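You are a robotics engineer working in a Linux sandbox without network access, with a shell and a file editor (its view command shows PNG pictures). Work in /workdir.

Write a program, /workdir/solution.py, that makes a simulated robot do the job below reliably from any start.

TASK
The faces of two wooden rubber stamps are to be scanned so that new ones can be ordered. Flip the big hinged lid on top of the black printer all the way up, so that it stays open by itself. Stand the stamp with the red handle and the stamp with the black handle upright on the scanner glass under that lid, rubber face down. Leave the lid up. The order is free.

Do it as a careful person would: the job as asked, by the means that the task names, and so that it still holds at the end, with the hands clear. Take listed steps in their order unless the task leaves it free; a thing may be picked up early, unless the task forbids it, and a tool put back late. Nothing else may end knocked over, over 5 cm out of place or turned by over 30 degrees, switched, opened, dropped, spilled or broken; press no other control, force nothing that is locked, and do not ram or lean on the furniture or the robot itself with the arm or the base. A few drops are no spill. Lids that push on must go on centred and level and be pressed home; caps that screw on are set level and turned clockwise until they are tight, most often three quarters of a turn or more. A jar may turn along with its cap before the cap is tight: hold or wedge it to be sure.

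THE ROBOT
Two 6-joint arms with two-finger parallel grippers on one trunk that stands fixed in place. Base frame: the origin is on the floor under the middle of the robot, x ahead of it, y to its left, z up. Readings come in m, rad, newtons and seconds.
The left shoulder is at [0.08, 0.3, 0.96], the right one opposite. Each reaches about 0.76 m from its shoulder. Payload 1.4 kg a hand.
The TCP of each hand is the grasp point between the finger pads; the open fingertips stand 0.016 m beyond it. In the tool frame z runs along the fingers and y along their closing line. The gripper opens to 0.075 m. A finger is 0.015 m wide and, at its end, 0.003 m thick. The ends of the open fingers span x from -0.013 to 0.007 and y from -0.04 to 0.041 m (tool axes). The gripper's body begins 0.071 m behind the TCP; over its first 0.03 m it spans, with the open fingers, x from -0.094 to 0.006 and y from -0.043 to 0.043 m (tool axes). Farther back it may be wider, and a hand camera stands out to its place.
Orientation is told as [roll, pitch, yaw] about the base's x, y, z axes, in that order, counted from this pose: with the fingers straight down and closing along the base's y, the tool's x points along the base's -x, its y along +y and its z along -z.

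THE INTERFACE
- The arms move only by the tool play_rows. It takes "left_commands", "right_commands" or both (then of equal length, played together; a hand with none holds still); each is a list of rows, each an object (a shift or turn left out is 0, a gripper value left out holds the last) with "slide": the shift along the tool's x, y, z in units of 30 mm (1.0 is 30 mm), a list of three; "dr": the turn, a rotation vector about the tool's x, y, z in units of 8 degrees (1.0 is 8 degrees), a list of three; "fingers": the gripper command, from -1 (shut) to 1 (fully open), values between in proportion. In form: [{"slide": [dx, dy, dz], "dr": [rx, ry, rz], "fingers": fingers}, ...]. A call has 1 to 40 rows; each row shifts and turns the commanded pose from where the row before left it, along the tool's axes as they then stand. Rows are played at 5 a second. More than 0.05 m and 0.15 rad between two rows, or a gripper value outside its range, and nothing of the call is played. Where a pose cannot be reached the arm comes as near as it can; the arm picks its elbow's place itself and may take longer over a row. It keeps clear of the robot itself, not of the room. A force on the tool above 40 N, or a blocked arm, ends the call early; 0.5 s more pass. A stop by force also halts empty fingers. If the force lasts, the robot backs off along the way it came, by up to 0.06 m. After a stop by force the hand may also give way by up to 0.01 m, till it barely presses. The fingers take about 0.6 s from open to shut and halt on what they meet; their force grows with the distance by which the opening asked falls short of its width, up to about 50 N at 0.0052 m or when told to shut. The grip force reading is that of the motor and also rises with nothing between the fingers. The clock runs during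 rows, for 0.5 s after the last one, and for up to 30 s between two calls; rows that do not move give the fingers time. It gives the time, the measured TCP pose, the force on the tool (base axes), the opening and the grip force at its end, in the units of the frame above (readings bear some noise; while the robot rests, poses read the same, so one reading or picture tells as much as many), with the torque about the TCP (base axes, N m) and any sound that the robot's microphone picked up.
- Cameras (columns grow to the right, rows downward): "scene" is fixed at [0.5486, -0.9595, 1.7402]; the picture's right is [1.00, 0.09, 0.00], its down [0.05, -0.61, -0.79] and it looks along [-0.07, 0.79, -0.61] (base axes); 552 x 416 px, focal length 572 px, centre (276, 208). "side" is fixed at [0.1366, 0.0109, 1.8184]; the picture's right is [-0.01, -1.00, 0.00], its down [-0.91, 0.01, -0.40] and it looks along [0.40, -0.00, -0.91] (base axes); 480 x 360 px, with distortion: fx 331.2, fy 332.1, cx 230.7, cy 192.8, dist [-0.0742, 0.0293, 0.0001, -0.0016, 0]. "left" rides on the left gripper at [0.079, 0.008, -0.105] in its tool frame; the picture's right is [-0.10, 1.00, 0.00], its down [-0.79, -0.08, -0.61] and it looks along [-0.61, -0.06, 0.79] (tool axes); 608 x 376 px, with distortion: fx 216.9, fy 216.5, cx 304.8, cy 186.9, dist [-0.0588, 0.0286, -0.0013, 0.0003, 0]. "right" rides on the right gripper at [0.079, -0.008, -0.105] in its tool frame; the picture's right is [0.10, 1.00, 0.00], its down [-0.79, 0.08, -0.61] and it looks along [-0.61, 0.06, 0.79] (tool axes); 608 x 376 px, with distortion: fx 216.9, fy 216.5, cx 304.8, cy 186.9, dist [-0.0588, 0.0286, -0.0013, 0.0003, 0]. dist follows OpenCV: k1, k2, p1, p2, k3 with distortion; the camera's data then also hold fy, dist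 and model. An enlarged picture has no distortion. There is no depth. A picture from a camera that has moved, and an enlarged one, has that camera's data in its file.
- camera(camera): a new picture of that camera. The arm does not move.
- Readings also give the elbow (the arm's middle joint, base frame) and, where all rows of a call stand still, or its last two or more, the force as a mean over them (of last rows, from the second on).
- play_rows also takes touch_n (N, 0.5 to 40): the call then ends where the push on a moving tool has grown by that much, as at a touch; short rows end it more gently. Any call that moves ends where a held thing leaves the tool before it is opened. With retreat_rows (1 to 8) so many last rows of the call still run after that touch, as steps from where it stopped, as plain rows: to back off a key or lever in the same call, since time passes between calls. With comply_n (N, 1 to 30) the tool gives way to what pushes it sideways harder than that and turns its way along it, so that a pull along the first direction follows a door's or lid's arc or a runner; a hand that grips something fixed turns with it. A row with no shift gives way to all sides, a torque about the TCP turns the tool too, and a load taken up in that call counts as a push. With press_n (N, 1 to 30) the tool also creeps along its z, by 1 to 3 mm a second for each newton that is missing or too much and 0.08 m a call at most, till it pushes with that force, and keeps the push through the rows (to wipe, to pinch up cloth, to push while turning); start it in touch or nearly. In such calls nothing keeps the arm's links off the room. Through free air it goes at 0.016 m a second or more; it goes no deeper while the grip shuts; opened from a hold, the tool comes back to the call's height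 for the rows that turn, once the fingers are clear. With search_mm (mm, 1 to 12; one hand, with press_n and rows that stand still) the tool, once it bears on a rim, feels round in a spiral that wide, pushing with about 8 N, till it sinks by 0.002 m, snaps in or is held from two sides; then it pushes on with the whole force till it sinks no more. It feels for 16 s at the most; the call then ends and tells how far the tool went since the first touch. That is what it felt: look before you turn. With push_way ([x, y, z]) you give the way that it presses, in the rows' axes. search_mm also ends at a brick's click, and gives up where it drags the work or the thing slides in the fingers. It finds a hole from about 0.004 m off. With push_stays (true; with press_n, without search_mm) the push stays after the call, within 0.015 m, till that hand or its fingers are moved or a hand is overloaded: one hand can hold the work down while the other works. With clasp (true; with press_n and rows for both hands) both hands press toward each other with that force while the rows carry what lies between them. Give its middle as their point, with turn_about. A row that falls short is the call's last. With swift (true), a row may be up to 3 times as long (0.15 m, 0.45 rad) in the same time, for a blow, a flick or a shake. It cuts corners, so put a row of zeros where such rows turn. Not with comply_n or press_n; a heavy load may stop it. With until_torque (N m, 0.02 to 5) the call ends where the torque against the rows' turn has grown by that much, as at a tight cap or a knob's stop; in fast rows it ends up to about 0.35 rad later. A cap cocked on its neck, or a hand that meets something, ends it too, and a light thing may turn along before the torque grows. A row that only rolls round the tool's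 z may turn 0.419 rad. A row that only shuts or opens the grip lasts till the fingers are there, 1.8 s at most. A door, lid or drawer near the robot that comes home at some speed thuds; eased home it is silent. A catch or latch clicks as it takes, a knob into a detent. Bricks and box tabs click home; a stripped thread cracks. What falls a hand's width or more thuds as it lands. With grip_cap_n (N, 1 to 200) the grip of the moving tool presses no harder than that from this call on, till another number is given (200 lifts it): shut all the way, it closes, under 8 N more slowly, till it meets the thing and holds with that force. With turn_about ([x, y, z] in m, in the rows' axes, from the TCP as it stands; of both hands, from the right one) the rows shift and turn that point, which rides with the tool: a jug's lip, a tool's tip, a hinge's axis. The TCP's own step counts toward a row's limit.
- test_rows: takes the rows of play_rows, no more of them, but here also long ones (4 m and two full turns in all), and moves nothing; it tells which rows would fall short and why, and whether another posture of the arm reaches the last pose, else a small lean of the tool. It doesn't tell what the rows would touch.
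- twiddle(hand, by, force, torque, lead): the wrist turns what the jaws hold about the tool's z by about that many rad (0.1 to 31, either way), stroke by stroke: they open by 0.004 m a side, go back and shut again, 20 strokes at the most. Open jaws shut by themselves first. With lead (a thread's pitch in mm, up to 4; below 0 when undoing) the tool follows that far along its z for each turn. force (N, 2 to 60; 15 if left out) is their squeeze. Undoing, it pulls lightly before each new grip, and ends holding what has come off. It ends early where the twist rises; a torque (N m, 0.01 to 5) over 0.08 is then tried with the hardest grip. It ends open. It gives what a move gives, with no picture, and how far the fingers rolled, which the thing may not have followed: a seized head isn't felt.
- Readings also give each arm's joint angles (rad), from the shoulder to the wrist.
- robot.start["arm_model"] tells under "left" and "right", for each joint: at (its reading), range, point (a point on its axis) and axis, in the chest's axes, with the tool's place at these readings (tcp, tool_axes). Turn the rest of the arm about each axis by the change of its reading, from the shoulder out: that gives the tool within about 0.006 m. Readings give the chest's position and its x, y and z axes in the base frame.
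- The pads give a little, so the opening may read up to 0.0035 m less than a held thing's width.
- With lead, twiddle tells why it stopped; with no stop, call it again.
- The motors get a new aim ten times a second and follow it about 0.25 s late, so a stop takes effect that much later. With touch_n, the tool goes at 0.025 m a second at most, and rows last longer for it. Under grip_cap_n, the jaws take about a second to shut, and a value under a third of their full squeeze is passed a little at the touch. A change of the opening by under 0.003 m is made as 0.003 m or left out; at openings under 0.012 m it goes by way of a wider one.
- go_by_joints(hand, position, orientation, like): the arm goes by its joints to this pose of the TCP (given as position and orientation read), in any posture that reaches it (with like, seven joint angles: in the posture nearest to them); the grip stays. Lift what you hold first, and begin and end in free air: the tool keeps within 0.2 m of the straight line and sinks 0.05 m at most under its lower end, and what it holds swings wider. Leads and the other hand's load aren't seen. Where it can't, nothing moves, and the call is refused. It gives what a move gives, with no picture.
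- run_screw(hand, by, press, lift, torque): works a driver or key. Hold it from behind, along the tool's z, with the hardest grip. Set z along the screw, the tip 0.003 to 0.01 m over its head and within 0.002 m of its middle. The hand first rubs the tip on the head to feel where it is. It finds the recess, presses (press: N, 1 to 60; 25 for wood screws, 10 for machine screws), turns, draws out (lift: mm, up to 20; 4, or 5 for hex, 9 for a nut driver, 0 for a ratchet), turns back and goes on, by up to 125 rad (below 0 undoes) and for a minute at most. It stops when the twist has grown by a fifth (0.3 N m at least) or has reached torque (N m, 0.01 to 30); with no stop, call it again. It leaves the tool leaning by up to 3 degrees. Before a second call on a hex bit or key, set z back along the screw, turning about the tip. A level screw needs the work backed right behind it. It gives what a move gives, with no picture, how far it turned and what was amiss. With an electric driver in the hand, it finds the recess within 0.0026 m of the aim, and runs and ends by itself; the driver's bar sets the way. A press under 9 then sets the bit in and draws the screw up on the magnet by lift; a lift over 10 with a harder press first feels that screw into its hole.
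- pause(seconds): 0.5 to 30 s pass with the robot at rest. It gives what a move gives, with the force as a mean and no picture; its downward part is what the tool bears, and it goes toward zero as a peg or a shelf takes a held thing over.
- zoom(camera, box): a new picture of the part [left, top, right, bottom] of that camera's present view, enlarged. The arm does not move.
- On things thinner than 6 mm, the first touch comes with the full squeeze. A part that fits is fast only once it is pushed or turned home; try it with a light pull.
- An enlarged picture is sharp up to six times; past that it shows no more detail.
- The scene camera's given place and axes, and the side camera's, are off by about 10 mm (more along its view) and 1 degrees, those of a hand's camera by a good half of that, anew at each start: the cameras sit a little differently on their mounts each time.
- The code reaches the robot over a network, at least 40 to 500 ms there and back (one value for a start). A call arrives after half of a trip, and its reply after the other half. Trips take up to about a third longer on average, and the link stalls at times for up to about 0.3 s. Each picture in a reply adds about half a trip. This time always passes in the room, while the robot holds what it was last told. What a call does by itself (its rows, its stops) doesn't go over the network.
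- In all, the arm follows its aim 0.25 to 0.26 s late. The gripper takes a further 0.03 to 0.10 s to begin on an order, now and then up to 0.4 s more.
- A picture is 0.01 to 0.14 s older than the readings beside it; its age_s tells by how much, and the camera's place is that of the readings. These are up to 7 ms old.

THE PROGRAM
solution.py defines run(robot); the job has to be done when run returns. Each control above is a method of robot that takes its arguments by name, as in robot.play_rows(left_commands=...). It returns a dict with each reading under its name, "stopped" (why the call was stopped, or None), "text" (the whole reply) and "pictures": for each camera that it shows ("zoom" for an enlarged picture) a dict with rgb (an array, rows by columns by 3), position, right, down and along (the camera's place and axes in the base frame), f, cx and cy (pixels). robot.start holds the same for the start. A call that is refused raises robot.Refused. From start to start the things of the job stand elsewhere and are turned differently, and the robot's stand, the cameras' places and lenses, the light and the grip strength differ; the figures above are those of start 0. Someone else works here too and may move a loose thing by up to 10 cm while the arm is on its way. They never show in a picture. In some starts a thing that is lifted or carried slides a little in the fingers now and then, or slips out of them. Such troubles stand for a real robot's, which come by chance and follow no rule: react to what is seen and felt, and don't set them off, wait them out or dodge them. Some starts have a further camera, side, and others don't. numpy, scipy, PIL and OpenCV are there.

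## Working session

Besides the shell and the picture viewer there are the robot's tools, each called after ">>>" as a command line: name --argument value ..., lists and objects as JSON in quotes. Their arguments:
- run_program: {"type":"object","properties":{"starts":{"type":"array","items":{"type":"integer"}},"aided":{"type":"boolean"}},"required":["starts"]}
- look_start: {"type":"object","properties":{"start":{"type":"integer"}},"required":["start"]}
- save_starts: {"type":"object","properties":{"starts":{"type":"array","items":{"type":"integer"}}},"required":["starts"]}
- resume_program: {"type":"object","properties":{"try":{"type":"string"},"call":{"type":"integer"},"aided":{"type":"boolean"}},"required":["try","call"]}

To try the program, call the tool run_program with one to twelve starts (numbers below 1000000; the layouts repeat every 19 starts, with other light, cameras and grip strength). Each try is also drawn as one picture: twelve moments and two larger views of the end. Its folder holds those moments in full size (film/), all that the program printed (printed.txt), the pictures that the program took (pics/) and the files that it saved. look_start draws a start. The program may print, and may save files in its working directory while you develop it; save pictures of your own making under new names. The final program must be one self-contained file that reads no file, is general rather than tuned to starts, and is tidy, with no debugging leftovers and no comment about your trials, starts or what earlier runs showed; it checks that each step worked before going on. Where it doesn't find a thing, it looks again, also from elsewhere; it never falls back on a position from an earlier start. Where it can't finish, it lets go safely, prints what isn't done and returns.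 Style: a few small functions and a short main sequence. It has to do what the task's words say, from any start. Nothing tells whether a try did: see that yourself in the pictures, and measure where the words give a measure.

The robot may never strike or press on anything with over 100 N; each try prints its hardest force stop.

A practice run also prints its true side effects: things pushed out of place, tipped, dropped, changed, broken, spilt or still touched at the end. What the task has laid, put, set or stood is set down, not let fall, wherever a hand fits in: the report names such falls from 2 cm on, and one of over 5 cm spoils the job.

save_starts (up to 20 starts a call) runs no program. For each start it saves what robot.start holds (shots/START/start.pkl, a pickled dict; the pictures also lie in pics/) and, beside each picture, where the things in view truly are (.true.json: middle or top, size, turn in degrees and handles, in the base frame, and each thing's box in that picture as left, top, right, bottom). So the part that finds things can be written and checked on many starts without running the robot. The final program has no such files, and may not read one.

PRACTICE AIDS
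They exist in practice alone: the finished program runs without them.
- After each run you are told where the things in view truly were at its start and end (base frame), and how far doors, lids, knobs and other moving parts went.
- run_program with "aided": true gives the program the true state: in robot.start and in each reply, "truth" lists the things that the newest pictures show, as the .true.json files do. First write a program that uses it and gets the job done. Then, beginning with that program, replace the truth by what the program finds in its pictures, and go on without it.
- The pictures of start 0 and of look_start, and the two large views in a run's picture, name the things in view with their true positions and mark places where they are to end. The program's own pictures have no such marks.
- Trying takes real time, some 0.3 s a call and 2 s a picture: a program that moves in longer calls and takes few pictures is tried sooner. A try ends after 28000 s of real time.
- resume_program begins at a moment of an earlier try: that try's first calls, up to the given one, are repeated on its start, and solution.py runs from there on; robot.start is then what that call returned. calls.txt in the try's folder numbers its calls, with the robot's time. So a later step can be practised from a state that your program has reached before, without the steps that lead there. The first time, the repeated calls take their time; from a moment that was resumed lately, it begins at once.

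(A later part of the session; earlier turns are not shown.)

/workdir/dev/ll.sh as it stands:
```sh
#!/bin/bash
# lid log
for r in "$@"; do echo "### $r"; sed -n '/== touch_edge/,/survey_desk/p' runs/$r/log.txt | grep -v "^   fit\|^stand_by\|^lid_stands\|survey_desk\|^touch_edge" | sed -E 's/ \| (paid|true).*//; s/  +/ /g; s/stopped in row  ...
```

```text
truly, at the end (base frame, m): scanner lid middle [0.838, -0.07, 0.987], turned to 88.0 degrees (shut 0.0, open 88.0); paid stamp middle [0.688, 0.009, 0.876], turned 134.0 degrees; scanner glass top [0.723, -0.07, 0.842], turned -90.0 degrees; true copy stamp middle [0.66, -0.054, 0.876], turned -74.0 degrees; printer power key middle [0.621, -0.254, 0.864], slid to -0.0 (shut 0.0, open 0.002); printer copy key middle [0.647, -0.254, 0.864], slid to -0.0 (shut 0.0, open 0.002); printer test page key middle [0.673, -0.254, 0.864], slid to -0.0 (shut 0.0, open 0.002); handwritten note middle [0.595, -0.404, 0.75], its own corners [[0.502, -0.452, 0.75], [0.676, -0.47, 0.75], [0.688, -0.356, 0.75], [0.514, -0.338, 0.75]], 100% lying open; printer head cleaning key middle [0.699, -0.254, 0.864], slid to -0.0 (shut 0.0, open 0.002); paper slip middle [0.474, -0.095, 0.72], its own corners [[0.465, -0.145, 0.72], [0.524, -0.08, 0.72], [0.484, -0.044, 0.72], [0.425, -0.109, 0.72]], 100% lying open; printer output flap middle [0.595, -0.102, 0.787], turned to 0.0 degrees (shut 0.0, open 88.0); usb lead middle [0.594, -0.543, 0.768]; calculator zero key middle [0.511, -0.637, 0.781], slid to -0.0 (shut 0.0, open 0.002); calculator point key middle [0.53, -0.64, 0.781], slid to -0.0 (shut 0.0, open 0.002); power strip switch middle [0.717, -0.426, 0.783], turned to 12.0 degrees (shut -12.0, open 12.0); calculator double zero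 key middle [0.507, -0.657, 0.781], slid to -0.0 (shut 0.0, open 0.002)
truly, parts that move: scanner lid turns from 0 (shut) to 88 (open) degrees: -0 at the start, -0 to 88 on the way, 88 at the end; printer power key slides from 0 (shut) to 2 (open) mm: -0 at the start, -0 to -0 on the way, -0 at the end; printer copy key slides from 0 (shut) to 2 (open) mm: -0 at the start, -0 to -0 on the way, -0 at the end; printer test page key slides from 0 (shut) to 2 (open) mm: -0 at the start, -0 to -0 on the way, -0 at the end; printer output flap turns from 0 (shut) to 88 (open) degrees: 0 at the start, 0 to 0 on the way, 0 at the end; printer head cleaning key slides from 0 (shut) to 2 (open) mm: -0 at the start, -0 to -0 on the way, -0 at the end; power strip switch turns from -12 (shut) to 12 (open) degrees: 12 at the start, 12 to 12 on the way, 12 at the end; paper cassette slides from 0 (shut) to 165 (open) mm: 0 at the start, 0 to 0 on the way, 0 at the end

start 2006: the program ran to its end; ended at 199 s after 159 calls; force stops 0; side effects: none; picture: runs/031_start2006/film.png
truly, at the start (base frame, m): scanner lid middle [0.664, -0.07, 0.855], turned to -0.0 degrees (shut 0.0, open 88.0); paid stamp middle [0.436, 0.152, 0.754], turned 44.0 degrees; scanner glass top [0.663, -0.07, 0.842], turned -90.0 degrees; true copy stamp middle [0.389, 0.297, 0.754], turned 48.0 degrees; printer power key middle [0.561, -0.254, 0.864], slid to -0.0 (shut 0.0, open 0.002); printer copy key middle [0.587, -0.254, 0.864], slid to -0.0 (shut 0.0, open 0.002); printer test page key middle [0.613, -0.254, 0.864], slid to -0.0 (shut 0.0, open 0.002); handwritten note middle [0.545, -0.404, 0.75], its own corners [[0.452, -0.452, 0.75], [0.626, -0.471,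 0.75], [0.638, -0.356, 0.75], [0.464, -0.338, 0.75]], 100% lying open; printer head cleaning key middle [0.639, -0.254, 0.864], slid to -0.0 (shut 0.0, open 0.002); printer output flap middle [0.535, -0.102, 0.787], turned to 0.0 degrees (shut 0.0, open 88.0); paper slip middle [0.424, -0.095, 0.72], its own corners [[0.415, -0.145, 0.72], [0.474, -0.08, 0.72], [0.434, -0.044, 0.72], [0.375, -0.109, 0.72]], 100% lying open; usb lead middle [0.544, -0.543, 0.768]; power strip switch middle [0.667, -0.431, 0.783], turned to 12.0 degrees (shut -12.0, open 12.0); paper cassette middle [0.609, -0.102, 0.734], slid to 0.0 (shut 0.0, open 0.165); wad of copy paper middle [0.623, -0.102, 0.733], turned -90.0 degrees; printer plug middle [0.711, -0.421, 0.784], turned 12.0 degrees
truly, at the end (base frame, m): scanner lid middle [0.788, -0.069, 0.987], turned to 88.0 degrees (shut 0.0, open 88.0); paid stamp middle [0.622, -0.053, 0.876], turned 36.0 degrees; scanner glass top [0.673, -0.07, 0.842], turned -90.0 degrees; true copy stamp middle [0.656, 0.008, 0.876], turned 60.0 degrees; printer power key middle [0.571, -0.254, 0.864], slid to -0.0 (shut 0.0, open 0.002); printer copy key middle [0.597, -0.254, 0.864], slid to -0.0 (shut 0.0, open 0.002); printer test page key middle [0.623, -0.254, 0.864], slid to -0.0 (shut 0.0, open 0.002); printer head cleaning key middle [0.649, -0.254, 0.864], slid to -0.0 (shut 0.0, open 0.002); handwritten note middle [0.545, -0.404, 0.75], its own corners [[0.452, -0.452, 0.75], [0.626, -0.47, 0.75], [0.638, -0.356, 0.75], [0.464, -0.338, 0.75]], 100% lying open; printer output flap middle [0.545, -0.102, 0.787], turned to 0.0 degrees (shut 0.0, open 88.0); usb lead middle [0.544, -0.543, 0.768]; paper slip middle [0.424, -0.095, 0.72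], its own corners [[0.415, -0.145, 0.72], [0.474, -0.08, 0.72], [0.434, -0.044, 0.72], [0.375, -0.109, 0.72]], 100% lying open; power strip switch middle [0.667, -0.426, 0.783], turned to 12.0 degrees (shut -12.0, open 12.0); calculator zero key middle [0.461, -0.637, 0.781], slid to -0.0 (shut 0.0, open 0.002); calculator point key middle [0.48, -0.64, 0.781], slid to -0.0 (shut 0.0, open 0.002); printer plug middle [0.711, -0.418, 0.784], turned 10.0 degrees
truly, parts that move: scanner lid turns from 0 (shut) to 88 (open) degrees: -0 at the start, -0 to 88 on the way, 88 at the end; printer power key slides from 0 (shut) to 2 (open) mm: -0 at the start, -0 to -0 on the way, -0 at the end; printer copy key slides from 0 (shut) to 2 (open) mm: -0 at the start, -0 to -0 on the way, -0 at the end; printer test page key slides from 0 (shut) to 2 (open) mm: -0 at the start, -0 to -0 on the way, -0 at the end; printer head cleaning key slides from 0 (shut) to 2 (open) mm: -0 at the start, -0 to -0 on the way, -0 at the end; printer output flap turns from 0 (shut) to 88 (open) degrees: 0 at the start, 0 to 0 on the way, 0 at the end; power strip switch turns from -12 (shut) to 12 (open) degrees: 12 at the start, 12 to 12 on the way, 12 at the end; paper cassette slides from 0 (shut) to 165 (open) mm: 0 at the start, 0 to 0 on the way, 0 at the end

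start 2007: the program ran to its end; ended at 217 s after 150 calls; force stops 0; side effects: none; picture: runs/031_start2007/film.png
truly, at the start (base frame, m): scanner lid middle [0.614, -0.07, 0.855], turned to -0.0 degrees (shut 0.0, open 88.0); paid stamp middle [0.348, 0.164, 0.754], turned -153.0 degrees; scanner glass top [0.613, -0.07, 0.842], turned -90.0 degrees; true copy stamp middle [0.504, 0.362, 0.754], turned -147.0 degrees; printer power key middle [0.511, -0.254, 0.864], slid to -0.0 (shut 0.0, open 0.002); printer copy key middle [0.537, -0.254, 0.864], slid to -0.0 (shut 0.0, open 0.002); printer test page key middle [0.563, -0.254, 0.864], slid to -0.0 (shut 0.0, open 0.002); printer head cleaning key middle [0.589, -0.254, 0.864], slid to -0.0 (shut 0.0, open 0.002); handwritten note middle [0.495, -0.404, 0.75], its own corners [[0.402, -0.452, 0.75], [0.576, -0.471, 0.75], [0.588, -0.356, 0.75], [0.414, -0.338, 0.75]], 100% lying open; printer output flap middle [0.485, -0.102, 0.787], turned to 0.0 degrees (shut 0.0, open 88.0); paper slip middle [0.374, -0.095, 0.72], its own corners [[0.365, -0.145, 0.72], [0.424, -0.08, 0.72], [0.384, -0.044, 0.72], [0.325, -0.109, 0.72]], 100% lying open; power strip switch middle [0.617, -0.431, 0.783], turned to 12.0 degrees (shut -12.0, open 12.0); usb lead middle [0.494, -0.543, 0.768]; paper cassette middle [0.559, -0.102, 0.734], slid to 0.0 (shut 0.0, open 0.165); wad of copy paper middle [0.573, -0.102, 0.733], turned -90.0 degrees; printer plug middle [0.661, -0.421, 0.784], turned 12.0 degrees
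truly, at the end (base frame, m): scanner lid middle [0.735, -0.069, 0.987], turned to 88.0 degrees (shut 0.0, open 88.0); paid stamp middle [0.615, 0.001, 0.876], turned 168.0 degrees; scanner glass top [0.621, -0.07, 0.842], turned -89.0 degrees; true copy stamp middle [0.575, -0.054, 0.876], turned 171.0 degrees; printer power key middle [0.521, -0.255, 0.864], slid to -0.0 (shut 0.0, open 0.002); printer copy key middle [0.547, -0.255, 0.864], slid to -0.0 (shut 0.0, open 0.002); printer test page key middle [0.573, -0.255, 0.864], slid to -0.0 (shut 0.0, open 0.002); printer head cleaning key middle [0.599, -0.255, 0.864], slid to -0.0 (shut 0.0, open 0.002); handwritten note middle [0.495, -0.404, 0.75], its own corners [[0.402, -0.452, 0.75], [0.576, -0.47, 0.75], [0.588, -0.356, 0.75], [0.414, -0.338, 0.75]], 100% lying open; printer output flap middle [0.493, -0.104, 0.787], turned to 0.0 degrees (shut 0.0, open 88.0); power strip switch middle [0.617, -0.426, 0.783], turned to 12.0 degrees (shut -12.0, open 12.0); usb lead middle [0.494, -0.543, 0.768]; paper slip middle [0.374, -0.095, 0.72], its own corners [[0.365, -0.145, 0.72], [0.424, -0.08, 0.72], [0.384, -0.044, 0.72], [0.325, -0.109, 0.72]], 100% lying open; printer plug middle [0.661, -0.418, 0.784], turned 10.0 degrees; power strip middle [0.661, -0.418, 0.765], turned 10.0 degrees; calculator zero key middle [0.411, -0.637, 0.781], slid to -0.0 (shut 0.0, open 0.002)
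truly, parts that move: scanner lid turns from 0 (shut) to 88 (open) degrees: -0 at the start, -0 to 88 on the way, 88 at the end; printer power key slides from 0 (shut) to 2 (open) mm: -0 at the start, -0 to -0 on the way, -0 at the end; printer copy key slides from 0 (shut) to 2 (open) mm: -0 at the start, -0 to -0 on the way, -0 at the end; printer test page key slides from 0 (shut) to 2 (open) mm: -0 at the start, -0 to -0 on the way, -0 at the end; printer head cleaning key slides from 0 (shut) to 2 (open) mm: -0 at the start, -0 to -0 on the way, -0 at the end; printer output flap turns from 0 (shut) to 88 (open) degrees: 0 at the start, 0 to 0 on the way, 0 at the end; power strip switch turns from -12 (shut) to 12 (open) degrees: 12 at the start, 12 to 12 on the way, 12 at the end; paper cassette slides from 0 (shut) to 165 (open) mm: 0 at the start, 0 to 0 on the way, 0 at the end

start 2008: the program ran to its end; ended at 259 s after 162 calls; force stops 1, the hardest at 114 N; side effects: none; picture: runs/031_start2008/film.png
truly, at the start (base frame, m): scanner lid middle [0.664, -0.12, 0.855], turned to -0.0 degrees (shut 0.0, open 88.0); paid stamp middle [0.402, 0.121, 0.754], turned -138.0 degrees; scanner glass top [0.663, -0.12, 0.842], turned -90.0 degrees; true copy stamp middle [0.499, 0.304, 0.754], turned -42.0 degrees; printer power key middle [0.561, -0.304, 0.864], slid to -0.0 (shut 0.0, open 0.002); printer copy key middle [0.587, -0.304, 0.864], slid to -0.0 (shut 0.0, open 0.002); printer output flap middle [0.535, -0.152, 0.787], turned to 0.0 degrees (shut 0.0, open 88.0); paper slip middle [0.424, -0.145, 0.72], its own corners [[0.415, -0.195, 0.72], [0.474, -0.13, 0.72], [0.434, -0.094, 0.72], [0.375, -0.159, 0.72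]], 100% lying open; handwritten note middle [0.545, -0.454, 0.75], its own corners [[0.452, -0.502, 0.75], [0.626, -0.521, 0.75], [0.638, -0.406, 0.75], [0.464, -0.388, 0.75]], 100% lying open; paper cassette middle [0.609, -0.152, 0.734], slid to 0.0 (shut 0.0, open 0.165); wad of copy paper middle [0.623, -0.152, 0.733], turned -90.0 degrees; power strip switch middle [0.667, -0.481, 0.783], turned to 12.0 degrees (shut -12.0, open 12.0); usb lead middle [0.544, -0.593, 0.768]; printer middle [0.681, -0.152, 0.794], turned -90.0 degrees; printer cord middle [0.73, -0.388, 0.763]; printer plug middle [0.711, -0.471, 0.784], turned 12.0 degrees
truly, at the end (base frame, m): scanner lid middle [0.788, -0.12, 0.987], turned to 88.0 degrees (shut 0.0, open 88.0); paid stamp middle [0.652, -0.045, 0.876], turned -141.0 degrees; scanner glass top [0.673, -0.121, 0.842], turned -90.0 degrees; true copy stamp middle [0.625, -0.098, 0.876], turned -77.0 degrees; printer power key middle [0.571, -0.305, 0.864], slid to -0.0 (shut 0.0, open 0.002); printer copy key middle [0.597, -0.305, 0.864], slid to -0.0 (shut 0.0, open 0.002); printer test page key middle [0.623, -0.305, 0.864], slid to -0.0 (shut 0.0, open 0.002); printer head cleaning key middle [0.649, -0.305, 0.864], slid to -0.0 (shut 0.0, open 0.002); printer output flap middle [0.545, -0.153, 0.787], turned to 0.0 degrees (shut 0.0, open 88.0); handwritten note middle [0.545, -0.454, 0.75], its own corners [[0.452, -0.502, 0.75], [0.626, -0.52, 0.75], [0.638, -0.406, 0.75], [0.464, -0.388, 0.75]], 100% lying open; paper slip middle [0.424, -0.145, 0.72], its own corners [[0.415, -0.195, 0.72], [0.474, -0.13, 0.72], [0.434, -0.094, 0.72], [0.375, -0.159, 0.72]], 100% lying open; usb lead middle [0.544, -0.593, 0.768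]; power strip switch middle [0.667, -0.478, 0.783], turned to 12.0 degrees (shut -12.0, open 12.0); paper cassette middle [0.619, -0.153, 0.734], slid to 0.0 (shut 0.0, open 0.165); wad of copy paper middle [0.635, -0.152, 0.733], turned -90.0 degrees; printer plug middle [0.711, -0.469, 0.784], turned 10.0 degrees
truly, parts that move: scanner lid turns from 0 (shut) to 88 (open) degrees: -0 at the start, -0 to 88 on the way, 88 at the end; printer power key slides from 0 (shut) to 2 (open) mm: -0 at the start, -0 to -0 on the way, -0 at the end; printer copy key slides from 0 (shut) to 2 (open) mm: -0 at the start, -0 to -0 on the way, -0 at the end; printer output flap turns from 0 (shut) to 88 (open) degrees: 0 at the start, 0 to 0 on the way, 0 at the end; paper cassette slides from 0 (shut) to 165 (open) mm: 0 at the start, 0 to 0 on the way, 0 at the end; power strip switch turns from -12 (shut) to 12 (open) degrees: 12 at the start, 12 to 12 on the way, 12 at the end; printer test page key slides from 0 (shut) to 2 (open) mm: -0 at the start, -0 to -0 on the way, -0 at the end; printer head cleaning key slides from 0 (shut) to 2 (open) mm: -0 at the start, -0 to -0 on the way, -0 at the end

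start 2009: the program ran to its end; ended at 195 s after 145 calls; force stops 0; side effects: none; picture: runs/031_start2009/film.png
truly, at the start (base frame, m): scanner lid middle [0.614, -0.02, 0.855], turned to -0.0 degrees (shut 0.0, open 88.0); paid stamp middle [0.391, 0.247, 0.754], turned 147.0 degrees; scanner glass top [0.613, -0.02, 0.842], turned -90.0 degrees; true copy stamp middle [0.472, 0.342, 0.754], turned -40.0 degrees; handwritten note middle [0.495, -0.354, 0.75], its own corners [[0.402, -0.402, 0.75], [0.576, -0.421, 0.75], [0.588, -0.306, 0.75], [0.414, -0.288, 0.75]], 100% lying open; usb lead middle [0.494, -0.493, 0.768]; power strip switch middle [0.617, -0.381, 0.783], turned to 12.0 degrees (shut -12.0, open 12.0); printer output flap middle [0.485, -0.052, 0.787], turned to 0.0 degrees (shut 0.0, open 88.0); printer plug middle [0.661, -0.371, 0.784], turned 12.0 degrees; power strip middle [0.661, -0.371, 0.765], turned 12.0 degrees; paper slip middle [0.374, -0.045, 0.72], its own corners [[0.365, -0.095, 0.72], [0.424, -0.03, 0.72], [0.384, 0.006, 0.72], [0.325, -0.059, 0.72]], 100% lying open; calculator zero key middle [0.411, -0.587, 0.781], slid to -0.0 (shut 0.0, open 0.002); printer cord middle [0.68, -0.288, 0.763]; calculator point key middle [0.43, -0.59, 0.781], slid to -0.0 (shut 0.0, open 0.002); calculator all clear key middle [0.449, -0.594, 0.781], slid to -0.0 (shut 0.0, open 0.002); document folder middle [0.67, 0.29, 0.726], turned 3.0 degrees
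truly, at the end (base frame, m): scanner lid middle [0.732, -0.02, 0.987], turned to 88.0 degrees (shut 0.0, open 88.0); paid stamp middle [0.616, 0.04, 0.876], turned 157.0 degrees; scanner glass top [0.617, -0.02, 0.842], turned -90.0 degrees; true copy stamp middle [0.571, -0.013, 0.876], turned -75.0 degrees; printer power key middle [0.515, -0.204, 0.864], slid to -0.0 (shut 0.0, open 0.002); printer copy key middle [0.541, -0.204, 0.864], slid to -0.0 (shut 0.0, open 0.002); printer test page key middle [0.567, -0.204, 0.864], slid to -0.0 (shut 0.0, open 0.002); handwritten note middle [0.495, -0.354, 0.75], its own corners [[0.402, -0.402, 0.75], [0.576, -0.421, 0.75], [0.588, -0.306, 0.75], [0.414, -0.288, 0.75]], 100% lying open; printer head cleaning key middle [0.593, -0.204, 0.864], slid to -0.0 (shut 0.0, open 0.002); usb lead middle [0.494, -0.493, 0.768]; power strip switch middle [0.617, -0.381, 0.783], turned to 12.0 degrees (shut -12.0, open 12.0); calculator zero key middle [0.411, -0.587, 0.781], slid to -0.0 (shut 0.0, open 0.002); calculator point key middle [0.43, -0.59, 0.781], slid to -0.0 (shut 0.0, open 0.002); printer plug middle [0.661, -0.371, 0.784], turned 12.0 degrees; printer output flap middle [0.49, -0.052, 0.787], turned to 0.0 degrees (shut 0.0, open 88.0); calculator all clear key middle [0.449, -0.594, 0.781], slid to -0.0 (shut 0.0, open 0.002)
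truly, parts that move: scanner lid turns from 0 (shut) to 88 (open) degrees: -0 at the start, -0 to 88 on the way, 88 at the end; power strip switch turns from -12 (shut) to 12 (open) degrees: 12 at the start, 12 to 12 on the way, 12 at the end; printer output flap turns from 0 (shut) to 88 (open) degrees: 0 at the start, 0 to 0 on the way, 0 at the end; calculator zero key slides from 0 (shut) to 2 (open) mm: -0 at the start, -0 to -0 on the way, -0 at the end; calculator point key slides from 0 (shut) to 2 (open) mm: -0 at the start, -0 to -0 on the way, -0 at the end; calculator all clear key slides from 0 (shut) to 2 (open) mm: -0 at the start, -0 to -0 on the way, -0 at the end; calculator clear entry key slides from 0 (shut) to 2 (open) mm: -0 at the start, -0 to -0 on the way, -0 at the end; printer power key slides from 0 (shut) to 2 (open) mm: -0 at the start, -0 to -0 on the way, -0 at the end

start 2010: the program ran to its end; ended at 240 s after 158 calls; force stops 0; side effects: none; picture: runs/031_start2010/film.png
truly, at the start (base frame, m): scanner lid middle [0.664, -0.12, 0.855], turned to -0.0 degrees (shut 0.0, open 88.0); paid stamp middle [0.545, 0.116, 0.754], turned 64.0 degrees; scanner glass top [0.663, -0.12, 0.842], turned -90.0 degrees; true copy stamp middle [0.523, 0.315, 0.754], turned -29.0 degrees; printer power key middle [0.561, -0.304, 0.864], slid to -0.0 (shut 0.0, open 0.002); printer copy key middle [0.587, -0.304, 0.864], slid to -0.0 (shut 0.0, open 0.002); printer test page key middle [0.613, -0.304, 0.864], slid to -0.0 (shut 0.0, open 0.002); printer output flap middle [0.535, -0.152, 0.787], turned to 0.0 degrees (shut 0.0, open 88.0); paper slip middle [0.424, -0.145, 0.72], its own corners [[0.415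, -0.195, 0.72], [0.474, -0.13, 0.72], [0.434, -0.094, 0.72], [0.375, -0.159, 0.72]], 100% lying open; printer head cleaning key middle [0.639, -0.304, 0.864], slid to -0.0 (shut 0.0, open 0.002); handwritten note middle [0.545, -0.454, 0.75], its own corners [[0.452, -0.502, 0.75], [0.626, -0.521, 0.75], [0.638, -0.406, 0.75], [0.464, -0.388, 0.75]], 100% lying open; paper cassette middle [0.609, -0.152, 0.734], slid to 0.0 (shut 0.0, open 0.165); wad of copy paper middle [0.623, -0.152, 0.733], turned -90.0 degrees; power strip switch middle [0.667, -0.481, 0.783], turned to 12.0 degrees (shut -12.0, open 12.0); usb lead middle [0.544, -0.593, 0.768]; printer middle [0.681, -0.152, 0.794], turned -90.0 degrees
truly, at the end (base frame, m): scanner lid middle [0.788, -0.12, 0.987], turned to 88.0 degrees (shut 0.0, open 88.0); paid stamp middle [0.612, -0.106, 0.876], turned 49.0 degrees; scanner glass top [0.673, -0.121, 0.842], turned -90.0 degrees; true copy stamp middle [0.651, -0.048, 0.876], turned -61.0 degrees; printer power key middle [0.571, -0.305, 0.864], slid to -0.0 (shut 0.0, open 0.002); printer copy key middle [0.597, -0.305, 0.864], slid to -0.0 (shut 0.0, open 0.002); printer test page key middle [0.623, -0.305, 0.864], slid to -0.0 (shut 0.0, open 0.002); printer head cleaning key middle [0.649, -0.305, 0.864], slid to -0.0 (shut 0.0, open 0.002); printer output flap middle [0.545, -0.153, 0.787], turned to 0.0 degrees (shut 0.0, open 88.0); handwritten note middle [0.545, -0.454, 0.75], its own corners [[0.452, -0.502, 0.75], [0.626, -0.52, 0.75], [0.638, -0.406, 0.75], [0.464, -0.388, 0.75]], 100% lying open; paper slip middle [0.424, -0.145, 0.72], its own corners [[0.415, -0.195, 0.72], [0.474, -0.13, 0.72], [0.434, -0.094, 0.72], [0.375, -0.159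, 0.72]], 100% lying open; power strip switch middle [0.667, -0.477, 0.783], turned to 12.0 degrees (shut -12.0, open 12.0); usb lead middle [0.544, -0.593, 0.768]; paper cassette middle [0.619, -0.153, 0.734], slid to 0.0 (shut 0.0, open 0.165); wad of copy paper middle [0.634, -0.153, 0.733], turned -90.0 degrees; printer plug middle [0.711, -0.469, 0.784], turned 10.0 degrees
truly, parts that move: scanner lid turns from 0 (shut) to 88 (open) degrees: -0 at the start, -0 to 88 on the way, 88 at the end; printer power key slides from 0 (shut) to 2 (open) mm: -0 at the start, -0 to -0 on the way, -0 at the end; printer copy key slides from 0 (shut) to 2 (open) mm: -0 at the start, -0 to -0 on the way, -0 at the end; printer test page key slides from 0 (shut) to 2 (open) mm: -0 at the start, -0 to -0 on the way, -0 at the end; printer output flap turns from 0 (shut) to 88 (open) degrees: 0 at the start, 0 to 0 on the way, 0 at the end; printer head cleaning key slides from 0 (shut) to 2 (open) mm: -0 at the start, -0 to -0 on the way, -0 at the end; paper cassette slides from 0 (shut) to 165 (open) mm: 0 at the start, 0 to 0 on the way, 0 at the end; power strip switch turns from -12 (shut) to 12 (open) degrees: 12 at the start, 12 to 12 on the way, 12 at the end

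start 2011: the program ran to its end; ended at 214 s after 163 calls; force stops 0; side effects: none; picture: runs/031_start2011/film.png
truly, at the start (base frame, m): scanner lid middle [0.664, -0.07, 0.855], turned to -0.0 degrees (shut 0.0, open 88.0); paid stamp middle [0.457, 0.122, 0.754], turned -11.0 degrees; scanner glass top [0.663, -0.07, 0.842], turned -90.0 degrees; true copy stamp middle [0.556, 0.192, 0.754], turned 6.0 degrees; printer power key middle [0.561, -0.254, 0.864], slid to -0.0 (shut 0.0, open 0.002); printer copy key middle [0.587, -0.254, 0.864], slid to -0.0 (shut 0.0, open 0.002); printer test page key middle [0.613, -0.254, 0.864], slid to -0.0 (shut 0.0, open 0.002); handwritten note middle [0.545, -0.404, 0.75], its own corners [[0.452, -0.452, 0.75], [0.626, -0.471, 0.75], [0.638, -0.356, 0.75], [0.464, -0.338, 0.75]], 100% lying open; printer head cleaning key middle [0.639, -0.254, 0.864], slid to -0.0 (shut 0.0, open 0.002); printer output flap middle [0.535, -0.102, 0.787], turned to 0.0 degrees (shut 0.0, open 88.0); paper slip middle [0.424, -0.095, 0.72], its own corners [[0.415, -0.145, 0.72], [0.474, -0.08, 0.72], [0.434, -0.044, 0.72], [0.375, -0.109, 0.72]], 100% lying open; usb lead middle [0.544, -0.543, 0.768]; power strip switch middle [0.667, -0.431, 0.783], turned to 12.0 degrees (shut -12.0, open 12.0); paper cassette middle [0.609, -0.102, 0.734], slid to 0.0 (shut 0.0, open 0.165); wad of copy paper middle [0.623, -0.102, 0.733], turned -90.0 degrees; printer plug middle [0.711, -0.421, 0.784], turned 12.0 degrees
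truly, at the end (base frame, m): scanner lid middle [0.788, -0.07, 0.987], turned to 88.0 degrees (shut 0.0, open 88.0); paid stamp middle [0.656, 0.005, 0.876], turned -13.0 degrees; scanner glass top [0.673, -0.07, 0.842], turned -90.0 degrees; true copy stamp middle [0.617, -0.05, 0.876], turned -13.0 degrees; printer power key middle [0.571, -0.254, 0.864], slid to -0.0 (shut 0.0, open 0.002); printer copy key middle [0.597, -0.254, 0.864], slid to -0.0 (shut 0.0, open 0.002); printer test page key middle [0.623, -0.254, 0.864], slid to -0.0 (shut 0.0, open 0.002); printer head cleaning key middle [0.649, -0.254, 0.864], slid to -0.0 (shut 0.0, open 0.002); handwritten note middle [0.545, -0.404, 0.75], its own corners [[0.452, -0.452, 0.75], [0.626, -0.47, 0.75], [0.638, -0.356, 0.75], [0.464, -0.338, 0.75]], 100% lying open; printer output flap middle [0.545, -0.102, 0.787], turned to 0.0 degrees (shut 0.0, open 88.0); usb lead middle [0.544, -0.543, 0.768]; paper slip middle [0.424, -0.095, 0.72], its own corners [[0.415, -0.145, 0.72], [0.474, -0.08, 0.72], [0.434, -0.044, 0.72], [0.375, -0.109, 0.72]], 100% lying open; power strip switch middle [0.667, -0.426, 0.783], turned to 12.0 degrees (shut -12.0, open 12.0); calculator zero key middle [0.461, -0.637, 0.781], slid to -0.0 (shut 0.0, open 0.002); calculator point key middle [0.48, -0.64, 0.781], slid to -0.0 (shut 0.0, open 0.002); printer plug middle [0.711, -0.418, 0.784], turned 10.0 degrees
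truly, parts that move: scanner lid turns from 0 (shut) to 88 (open) degrees: -0 at the start, -0 to 88 on the way, 88 at the end; printer power key slides from 0 (shut) to 2 (open) mm: -0 at the start, -0 to -0 on the way, -0 at the end; printer copy key slides from 0 (shut) to 2 (open) mm: -0 at the start, -0 to -0 on the way, -0 at the end; printer test page key slides from 0 (shut) to 2 (open) mm: -0 at the start, -0 to -0 on the way, -0 at the end; printer head cleaning key slides from 0 (shut) to 2 (open) mm: -0 at the start, -0 to -0 on the way, -0 at the end; printer output flap turns from 0 (shut) to 88 (open) degrees: 0 at the start, 0 to 0 on the way, 0 at the end; power strip switch turns from -12 (shut) to 12 (open) degrees: 12 at the start, 12 to 12 on the way, 12 at the end; paper cassette slides from 0 (shut) to 165 (open) mm: 0 at the start, 0 to 0 on the way, 0 at the end
```

```bash
cd /workdir; ls runs/031_start2008 runs/031_start2008/pics | head -60; grep -n -i "stop\|force" runs/031_start2008/calls.txt | head; sed -n 1,12p runs/031_start2008/calls.txt | cut -c1-300
```

```text
runs/031_start2008:
calls.txt
film
film.png
pics
printed.txt
solution.py

runs/031_start2008/pics:
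000_left.json
000_left.png
000_right.json
000_right.png
000_scene.json
000_scene.png
000_side.json
000_side.png
002_left.json
002_left.png
005_left.json
005_left.png
007_left.json
007_left.png
008_zoom.json
008_zoom.png
092_left.json
092_left.png
095_left.json
095_left.png
098_left.json
098_left.png
099_zoom.json
099_zoom.png
100_zoom.json
100_zoom.png
101_zoom.json
101_zoom.png
103_left.json
103_left.png
104_zoom.json
104_zoom.png
108_left.json
108_left.png
109_zoom.json
109_zoom.png
113_left.json
113_left.png
114_zoom.json
114_zoom.png
117_left.json
117_left.png
118_zoom.json
118_zoom.png
127_left.json
127_left.png
128_zoom.json
128_zoom.png
144_left.json
144_left.png
145_zoom.json
1 2.8 s play_rows
2 3.1 s camera
3 5.7 s play_rows
4 6.0 s camera
5 9.3 s play_rows
6 9.7 s camera
7 10.3 s zoom
8 14.1 s play_rows
9 17.1 s play_rows
10 19.3 s play_rows
11 23.0 s play_rows
12 24.9 s play_rows
```

View /workdir/runs/031_start2000/film.png

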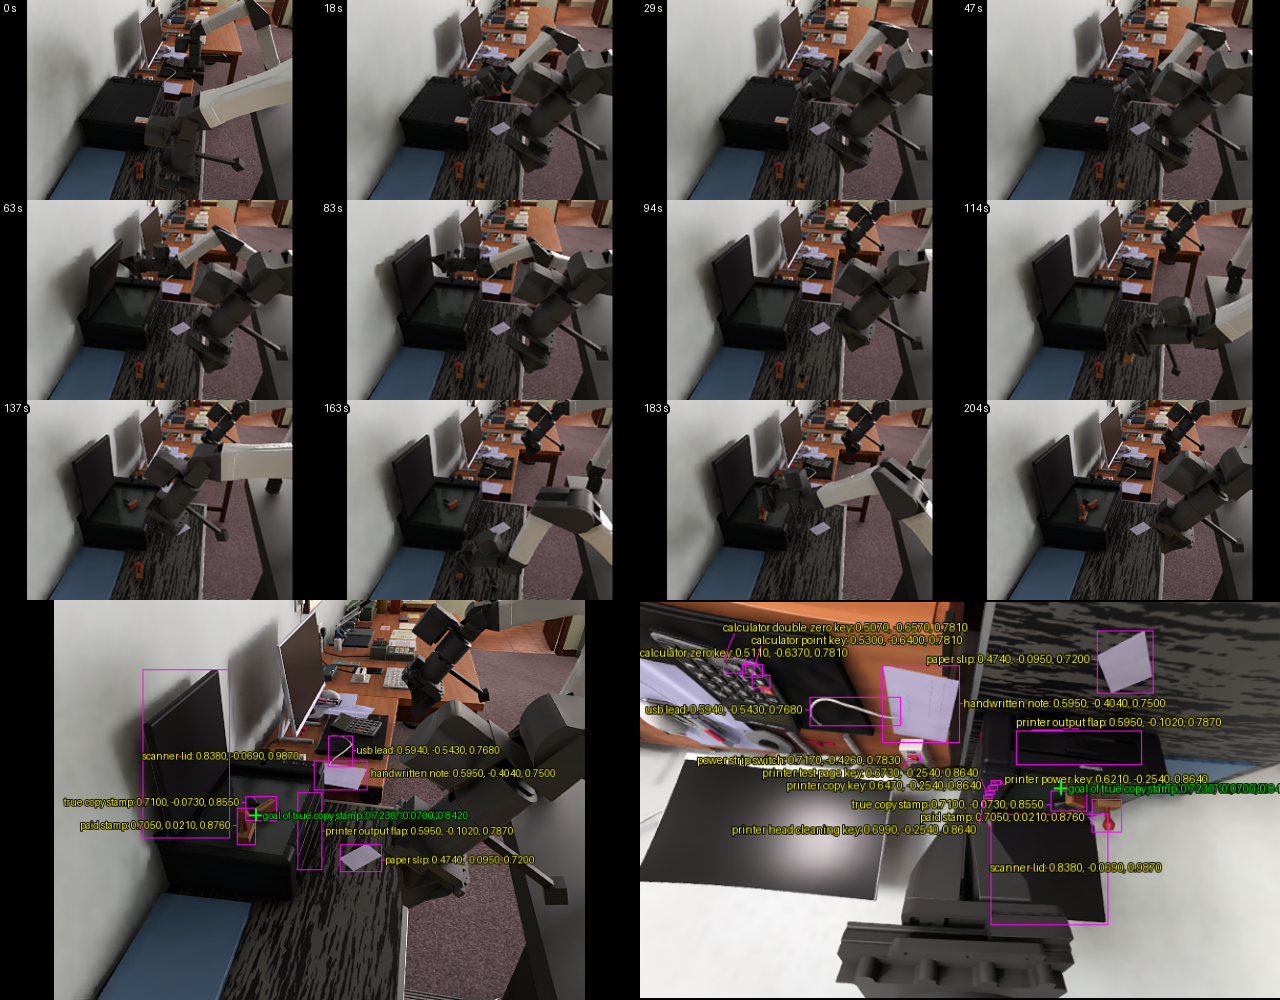

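```bash
cd /workdir && cat dev/main.py dev/wrap.py > solution.py; sed -n 75,135p runs/031_start2000/calls.txt | tr '\n' ';' | sed 's/ s play_rows//g'; echo; cat runs/031_start2008/calls.txt | sed -n 10,100p | tr '\n' ';' | sed 's/ s play_rows//g'
```

```text
75 97.9 s zoom;76 99.8;77 101.2;78 101.2 s camera;79 101.3 s zoom;80 103.0;81 104.4;82 104.4 s camera;83 104.5 s zoom;84 105.9;85 107.3;86 107.3 s camera;87 107.4 s zoom;88 108.8;89 110.2;90 111.4;91 113.9;92 117.5;93 119.2;94 119.3 s camera;95 119.4 s zoom;96 121.8;97 122.7;98 123.5;99 124.2;100 125.4;101 127.8;102 128.8;103 130.4;104 130.4 s camera;105 130.6 s zoom;106 134.7;107 134.8 s camera;108 134.9 s zoom;109 135.1 s zoom;110 137.3;111 137.3 s camera;112 137.4 s zoom;113 139.6;114 139.7 s camera;115 139.8 s zoom;116 142.1;117 142.2 s camera;118 142.3 s zoom;119 142.5 s zoom;120 145.5;121 145.6 s camera;122 145.7 s zoom;123 150.2;124 150.3 s camera;125 150.4 s zoom;126 152.3;127 153.9;128 153.9 s camera;129 154.0 s zoom;130 155.2;131 156.6;132 156.7 s camera;133 156.8 s zoom;134 158.2;135 159.6;
10 19.3;11 23.0;12 24.9;13 27.2;14 28.7;15 30.4;16 31.8;17 33.1;18 34.4;19 35.7;20 37.0;21 38.4;22 39.6;23 40.9;24 42.3;25 45.4;26 49.0;27 50.7;28 52.1;29 53.4;30 54.7;31 56.0;32 57.3;33 58.7;34 60.0;35 61.3;36 62.7;37 64.0;38 65.5;39 67.1;40 68.6;41 70.4;42 71.7;43 73.1;44 75.7;45 77.2;46 79.3;47 81.4;48 83.2;49 84.8;50 86.4;51 87.9;52 89.2;53 90.9;54 99.8;55 101.2;56 102.5;57 103.8;58 105.1;59 106.5;60 107.8;61 109.2;62 110.5;63 111.9;64 113.2;65 114.5;66 115.8;67 117.1;68 118.4;69 120.6;70 123.2;71 125.3;72 125.7 s camera;73 129.6;74 130.7;75 131.1 s camera;76 133.4;77 133.8 s camera;78 134.5 s zoom;79 135.2 s zoom;80 135.8 s zoom;81 139.9;82 140.3 s camera;83 140.9 s zoom;84 143.4;85 145.3;86 145.8 s camera;87 146.4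 s zoom;88 148.5;89 150.2;90 150.6 s camera;91 151.2 s zoom;92 153.2;93 154.9;94 155.3 s camera;95 155.9 s zoom;96 157.9;97 159.6;98 161.0;99 163.9;100 169.8;
```

>>> run_program --starts '[2000,2008]' --aided true

```text
start 2000: the program ran to its end; ended at 195 s after 165 calls; force stops 1, the hardest at 40 N; side effects: none; picture: runs/032_start2000/film.png
truly, at the start (base frame, m): scanner lid middle [0.714, -0.07, 0.855], turned to -0.0 degrees (shut 0.0, open 88.0); paid stamp middle [0.593, 0.191, 0.754], turned 108.0 degrees; scanner glass top [0.713, -0.07, 0.842], turned -90.0 degrees; true copy stamp middle [0.501, 0.214, 0.754], turned -96.0 degrees; printer power key middle [0.611, -0.254, 0.864], slid to -0.0 (shut 0.0, open 0.002); printer copy key middle [0.637, -0.254, 0.864], slid to -0.0 (shut 0.0, open 0.002); handwritten note middle [0.595, -0.404, 0.75], its own corners [[0.502, -0.452, 0.75], [0.676, -0.471, 0.75], [0.688, -0.356, 0.75], [0.514, -0.338, 0.75]], 100% lying open; printer test page key middle [0.663, -0.254, 0.864], slid to -0.0 (shut 0.0, open 0.002); paper slip middle [0.474, -0.095, 0.72], its own corners [[0.465, -0.145, 0.72], [0.524, -0.08, 0.72], [0.484, -0.044, 0.72], [0.425, -0.109, 0.72]], 100% lying open; printer output flap middle [0.585, -0.102, 0.787], turned to 0.0 degrees (shut 0.0, open 88.0); printer head cleaning key middle [0.689, -0.254, 0.864], slid to -0.0 (shut 0.0, open 0.002); usb lead middle [0.594, -0.543, 0.768]; paper cassette middle [0.659, -0.102, 0.734], slid to 0.0 (shut 0.0, open 0.165); calculator zero key middle [0.511, -0.637, 0.781], slid to -0.0 (shut 0.0, open 0.002); wad of copy paper middle [0.673, -0.102, 0.733], turned -90.0 degrees; calculator point key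 middle [0.53, -0.64, 0.781], slid to -0.0 (shut 0.0, open 0.002)
truly, at the end (base frame, m): scanner lid middle [0.838, -0.069, 0.987], turned to 88.0 degrees (shut 0.0, open 88.0); paid stamp middle [0.724, 0.025, 0.876], turned 96.0 degrees; scanner glass top [0.723, -0.07, 0.842], turned -90.0 degrees; true copy stamp middle [0.663, -0.042, 0.876], turned -115.0 degrees; printer power key middle [0.621, -0.254, 0.864], slid to -0.0 (shut 0.0, open 0.002); printer copy key middle [0.647, -0.254, 0.864], slid to -0.0 (shut 0.0, open 0.002); printer test page key middle [0.673, -0.254, 0.864], slid to -0.0 (shut 0.0, open 0.002); handwritten note middle [0.595, -0.404, 0.75], its own corners [[0.502, -0.452, 0.75], [0.676, -0.47, 0.75], [0.688, -0.356, 0.75], [0.514, -0.338, 0.75]], 100% lying open; printer head cleaning key middle [0.699, -0.254, 0.864], slid to -0.0 (shut 0.0, open 0.002); paper slip middle [0.474, -0.095, 0.72], its own corners [[0.465, -0.145, 0.72], [0.524, -0.08, 0.72], [0.484, -0.044, 0.72], [0.425, -0.109, 0.72]], 100% lying open; printer output flap middle [0.595, -0.102, 0.787], turned to 0.0 degrees (shut 0.0, open 88.0); usb lead middle [0.594, -0.543, 0.768]; calculator zero key middle [0.511, -0.637, 0.781], slid to -0.0 (shut 0.0, open 0.002); calculator point key middle [0.53, -0.64, 0.781], slid to -0.0 (shut 0.0, open 0.002); power strip switch middle [0.717, -0.426, 0.783], turned to 12.0 degrees (shut -12.0, open 12.0); calculator double zero key middle [0.507, -0.657, 0.781], slid to -0.0 (shut 0.0, open 0.002)
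truly, parts that move: scanner lid turns from 0 (shut) to 88 (open) degrees: -0 at the start, -0 to 88 on the way, 88 at the end; printer power key slides from 0 (shut) to 2 (open) mm: -0 at the start, -0 to -0 on the way, -0 at the end; printer copy key slides from 0 (shut) to 2 (open) mm: -0 at the start, -0 to -0 on the way, -0 at the end; printer test page key slides from 0 (shut) to 2 (open) mm: -0 at the start, -0 to -0 on the way, -0 at the end; printer output flap turns from 0 (shut) to 88 (open) degrees: 0 at the start, 0 to 0 on the way, 0 at the end; printer head cleaning key slides from 0 (shut) to 2 (open) mm: -0 at the start, -0 to -0 on the way, -0 at the end; paper cassette slides from 0 (shut) to 165 (open) mm: 0 at the start, 0 to 0 on the way, 0 at the end; calculator zero key slides from 0 (shut) to 2 (open) mm: -0 at the start, -0 to -0 on the way, -0 at the end

start 2008: the program ran to its end; ended at 259 s after 161 calls; force stops 1, the hardest at 113 N; side effects: none; picture: runs/032_start2008/film.png
truly, at the start (base frame, m): scanner lid middle [0.664, -0.12, 0.855], turned to -0.0 degrees (shut 0.0, open 88.0); paid stamp middle [0.402, 0.121, 0.754], turned -138.0 degrees; scanner glass top [0.663, -0.12, 0.842], turned -90.0 degrees; true copy stamp middle [0.499, 0.304, 0.754], turned -42.0 degrees; printer power key middle [0.561, -0.304, 0.864], slid to -0.0 (shut 0.0, open 0.002); printer copy key middle [0.587, -0.304, 0.864], slid to -0.0 (shut 0.0, open 0.002); printer output flap middle [0.535, -0.152, 0.787], turned to 0.0 degrees (shut 0.0, open 88.0); paper slip middle [0.424, -0.145, 0.72], its own corners [[0.415, -0.195, 0.72], [0.474, -0.13, 0.72], [0.434, -0.094, 0.72], [0.375, -0.159, 0.72]],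 100% lying open; handwritten note middle [0.545, -0.454, 0.75], its own corners [[0.452, -0.502, 0.75], [0.626, -0.521, 0.75], [0.638, -0.406, 0.75], [0.464, -0.388, 0.75]], 100% lying open; paper cassette middle [0.609, -0.152, 0.734], slid to 0.0 (shut 0.0, open 0.165); wad of copy paper middle [0.623, -0.152, 0.733], turned -90.0 degrees; power strip switch middle [0.667, -0.481, 0.783], turned to 12.0 degrees (shut -12.0, open 12.0); usb lead middle [0.544, -0.593, 0.768]; printer middle [0.681, -0.152, 0.794], turned -90.0 degrees; printer cord middle [0.73, -0.388, 0.763]; printer plug middle [0.711, -0.471, 0.784], turned 12.0 degrees
truly, at the end (base frame, m): scanner lid middle [0.788, -0.12, 0.987], turned to 88.0 degrees (shut 0.0, open 88.0); paid stamp middle [0.658, -0.045, 0.876], turned -137.0 degrees; scanner glass top [0.673, -0.121, 0.842], turned -90.0 degrees; true copy stamp middle [0.622, -0.097, 0.876], turned -77.0 degrees; printer power key middle [0.571, -0.305, 0.864], slid to -0.0 (shut 0.0, open 0.002); printer copy key middle [0.597, -0.305, 0.864], slid to -0.0 (shut 0.0, open 0.002); printer test page key middle [0.623, -0.305, 0.864], slid to -0.0 (shut 0.0, open 0.002); printer head cleaning key middle [0.649, -0.305, 0.864], slid to -0.0 (shut 0.0, open 0.002); printer output flap middle [0.545, -0.153, 0.787], turned to 0.0 degrees (shut 0.0, open 88.0); handwritten note middle [0.545, -0.454, 0.75], its own corners [[0.452, -0.502, 0.75], [0.626, -0.52, 0.75], [0.638, -0.406, 0.75], [0.464, -0.388, 0.75]], 100% lying open; paper slip middle [0.424, -0.145, 0.72], its own corners [[0.415, -0.195, 0.72], [0.474, -0.13, 0.72], [0.434, -0.094, 0.72], [0.375, -0.159, 0.72]], 100% lying open; usb lead middle [0.544, -0.593, 0.768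]; power strip switch middle [0.667, -0.478, 0.783], turned to 12.0 degrees (shut -12.0, open 12.0); paper cassette middle [0.619, -0.153, 0.734], slid to 0.0 (shut 0.0, open 0.165); wad of copy paper middle [0.634, -0.152, 0.733], turned -90.0 degrees; printer plug middle [0.711, -0.469, 0.784], turned 10.0 degrees
truly, parts that move: scanner lid turns from 0 (shut) to 88 (open) degrees: -0 at the start, -0 to 88 on the way, 88 at the end; printer power key slides from 0 (shut) to 2 (open) mm: -0 at the start, -0 to -0 on the way, -0 at the end; printer copy key slides from 0 (shut) to 2 (open) mm: -0 at the start, -0 to -0 on the way, -0 at the end; printer output flap turns from 0 (shut) to 88 (open) degrees: 0 at the start, 0 to 0 on the way, 0 at the end; paper cassette slides from 0 (shut) to 165 (open) mm: 0 at the start, 0 to 0 on the way, 0 at the end; power strip switch turns from -12 (shut) to 12 (open) degrees: 12 at the start, 12 to 12 on the way, 12 at the end; printer test page key slides from 0 (shut) to 2 (open) mm: -0 at the start, -0 to -0 on the way, -0 at the end; printer head cleaning key slides from 0 (shut) to 2 (open) mm: -0 at the start, -0 to -0 on the way, -0 at the end
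```

```bash
cd /workdir; dev/ll.sh 032_start2008; grep -n "stopped\|STOP" runs/032_start2008/log.txt | cut -c1-300
```

```text
### 032_start2008
== touch_edge -0.0070670316144566215
14 x pr:531 t66 [ 0.0046 -0.0687 0.0287] e [ -33. -3.5 -120.3] F [-0. 0. 1.] el116 STOP2 the force on the tool passed its limit at 113 N (the readin lid 16.8 0.799
== pr True
raise_lid:574 t68 [ 0.0188 -0.0625 0.0517] e [ 2. -1.1 -0.7] F [ 2. 2. -1.] el122 lid 16.8 0.799
raise_lid:575 t69 [ 0.044 -0.0624 0.0451] e [ -3.5 -0.8 -11.6] F [-4. -1. -3.] el114 lid 16.9 0.799
sw:554 t71 [ 0.0463 -0.0635 0.046 ] e [ -7.3 -0.4 -49.3] F [-5. 0. -7.] el111 lid 16.9 0.799
sw:554 t72 [ 0.0477 -0.0637 0.0531] e [ -8.8 -1.4 -59.4] F [-2. 2. -7.] el111 lid 18.7 0.799
sw:554 t74 [ 0.0516 -0.0637 0.0667] e [ -7.5 -2.2 -58.4] F [-7. -3. -5.] el111 lid 22.5 0.799
raise_lid:577 t76 [-0.028 -0.0664 0.062 ] e [ 4. -2.7 -4.8] F [ 2. 1. -4.] el130 lid 23.2 0.799
raise_lid:579 t78 [-0.0257 -0.0843 0.0279] e [5.7 0.8 2.5] F [1. 0. 3.] el133 lid 23.2 0.799
raise_lid:580 t80 [ 0.0497 -0.084 0.0272] e [1.1 0.9 3.8] F [-3. -1. 3.] el115 lid 23.2 0.799
sw:554 t82 [ 0.076 -0.0848 0.0681] e [ -7.3 -2.1 -17.4] F [-10. -2. 0.] el108 lid 30.5 0.799
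sw:554 t84 [ 0.0951 -0.0814 0.0773] e [ -5.7 1.9 -42.3] F [-0. 3. -6.] el110 lid 31.6 0.799
sw:554 t85 [ 0.1043 -0.0818 0.0829] e [ -7.5 0.9 -66.6] F [-3. 2. -4.] el110 lid 34.6 0.799
sw:554 t87 [ 0.1146 -0.0827 0.1007] e [ -3.6 0.1 -78. ] F [-4. 0. -8.] el109 lid 41.1 0.799
sw:554 t88 [ 0.1304 -0.0837 0.1229] e [ -1.3 0.8 -75.8] F [-12. -2. -4.] el106 lid 50.5 0.799
sw:554 t90 [ 0.1551 -0.0855 0.1451] e [ 1.4 2.5 -59.3] F [-9. -1. -2.] el100 lid 62.0 0.799
sw:554 t91 [ 0.1817 -0.0876 0.1595] e [ -0.3 4.4 -35.2] F [-11. -0. 0.] el92 lid 72.8 0.799
ease_home:564 t100 [ 0.2022 -0.0883 0.1653] e [-2.6 -0.8 5.2] F [-10. -1. 1.] el84 lid 80.0 0.799
ease_home:564 t101 [ 0.204 -0.0886 0.1658] e [-2.7 -1.1 5.7] F [-10. -2. 1.] el83 lid 80.7 0.799
ease_home:564 t103 [ 0.2058 -0.0887 0.1662] e [-2.9 -1.2 6.1] F [-10. -2. 1.] el82 lid 81.3 0.799
ease_home:564 t104 [ 0.2085 -0.0888 0.1666] e [-2.2 -1.3 6.5] F [-12. -2. 1.] el81 lid 82.2 0.799
ease_home:564 t105 [ 0.2103 -0.0889 0.1673] e [-2.4 -1.4 7.1] F [-10. -2. 1.] el81 lid 82.9 0.799
ease_home:564 t107 [ 0.2125 -0.0889 0.1675] e [-2.2 -1.3 7.3] F [-9. 0. 3.] el80 lid 83.7 0.799
ease_home:564 t108 [ 0.2131 -0.0891 0.1678] e [-3.6 -1.5 7.6] F [-10. -1. 1.] el79 lid 83.9 0.799
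ease_home:564 t109 [ 0.215 -0.0893 0.1683] e [-3.7 -1.7 8. ] F [-10. -1. 1.] el78 lid 84.5 0.799
ease_home:564 t111 [ 0.2179 -0.0893 0.1687] e [-2.8 -1.7 8.4] F [-11. 0. 1.] el77 lid 85.5 0.799
ease_home:564 t112 [ 0.2204 -0.0891 0.1691] e [-2.3 -1.5 8.8] F [-15. -2. 2.] el76 lid 86.4 0.799
ease_home:564 t113 [ 0.2214 -0.0895 0.1693] e [-3.3 -2. 9. ] F [-10. -0. 1.] el76 lid 86.8 0.799
ease_home:564 t114 [ 0.224 -0.0894 0.1697] e [-2.7 -1.8 9.4] F [-15. -2. 2.] el75 lid 87.6 0.799
ease_home:564 t116 [ 0.2251 -0.0899 0.1698] e [-3.6 -2.4 9.5] F [-15. -2. 0.] el74 lid 88.0 0.799
ease_home:564 t117 [ 0.2256 -0.0899 0.1695] e [-5.1 -2.4 9.1] F [-24. -3. 1.] el74 lid 88.0 0.799
== raise_lid True
open_lid:596 t119 [ 0.1675 -0.0935 0.1587] e [ 2.1 -3.5 -10.8] F [ 7. 1. -2.] el97 lid 88.0 0.799
open_lid:598 t122 [-0.059 -0.0697 0.1089] e [ 1.4 -5.1 -10.3] F [-1. -2. -3.] el120 lid 88.0 0.799
== lid_stands True
open_lid:602 t128 [ 0.3845 -0.3223 0.9946] e [ 4.6 -2.3 -5.4] F [ 3. -0. 4.] el117 lid 88.0 0.799
== lid_stands True
== measure_stamp ([0.95], ('red', array([0.4168, 0.1108, 0.7574]), array([-0.03, 0.08, 1. ])))
== measure_stamp ([0.9], ('black', array([0.4979, 0.2925, 0.7437]), array([-0.02, 0.09, 1. ])))
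== measure_stamp ([0.38, 0.35], None)
== measure_stamp ([0.35, 0.34], None)
38:prise_lid:531 t66 [ 0.0046 -0.0687  0.0287] e [ -33.    -3.5 -120.3] [-12.  25.   1.] F [-0.  0.  1.] w 0.06 el116 stopped in row 2 (right hand): the force on the tool passed its limit at 113 N (the readin lid 16.8 piv [0.799, -0.153] | paid [0.402, 0.121, 0.754] y-138 t0 | true [0.499, 0.304, 0.
```

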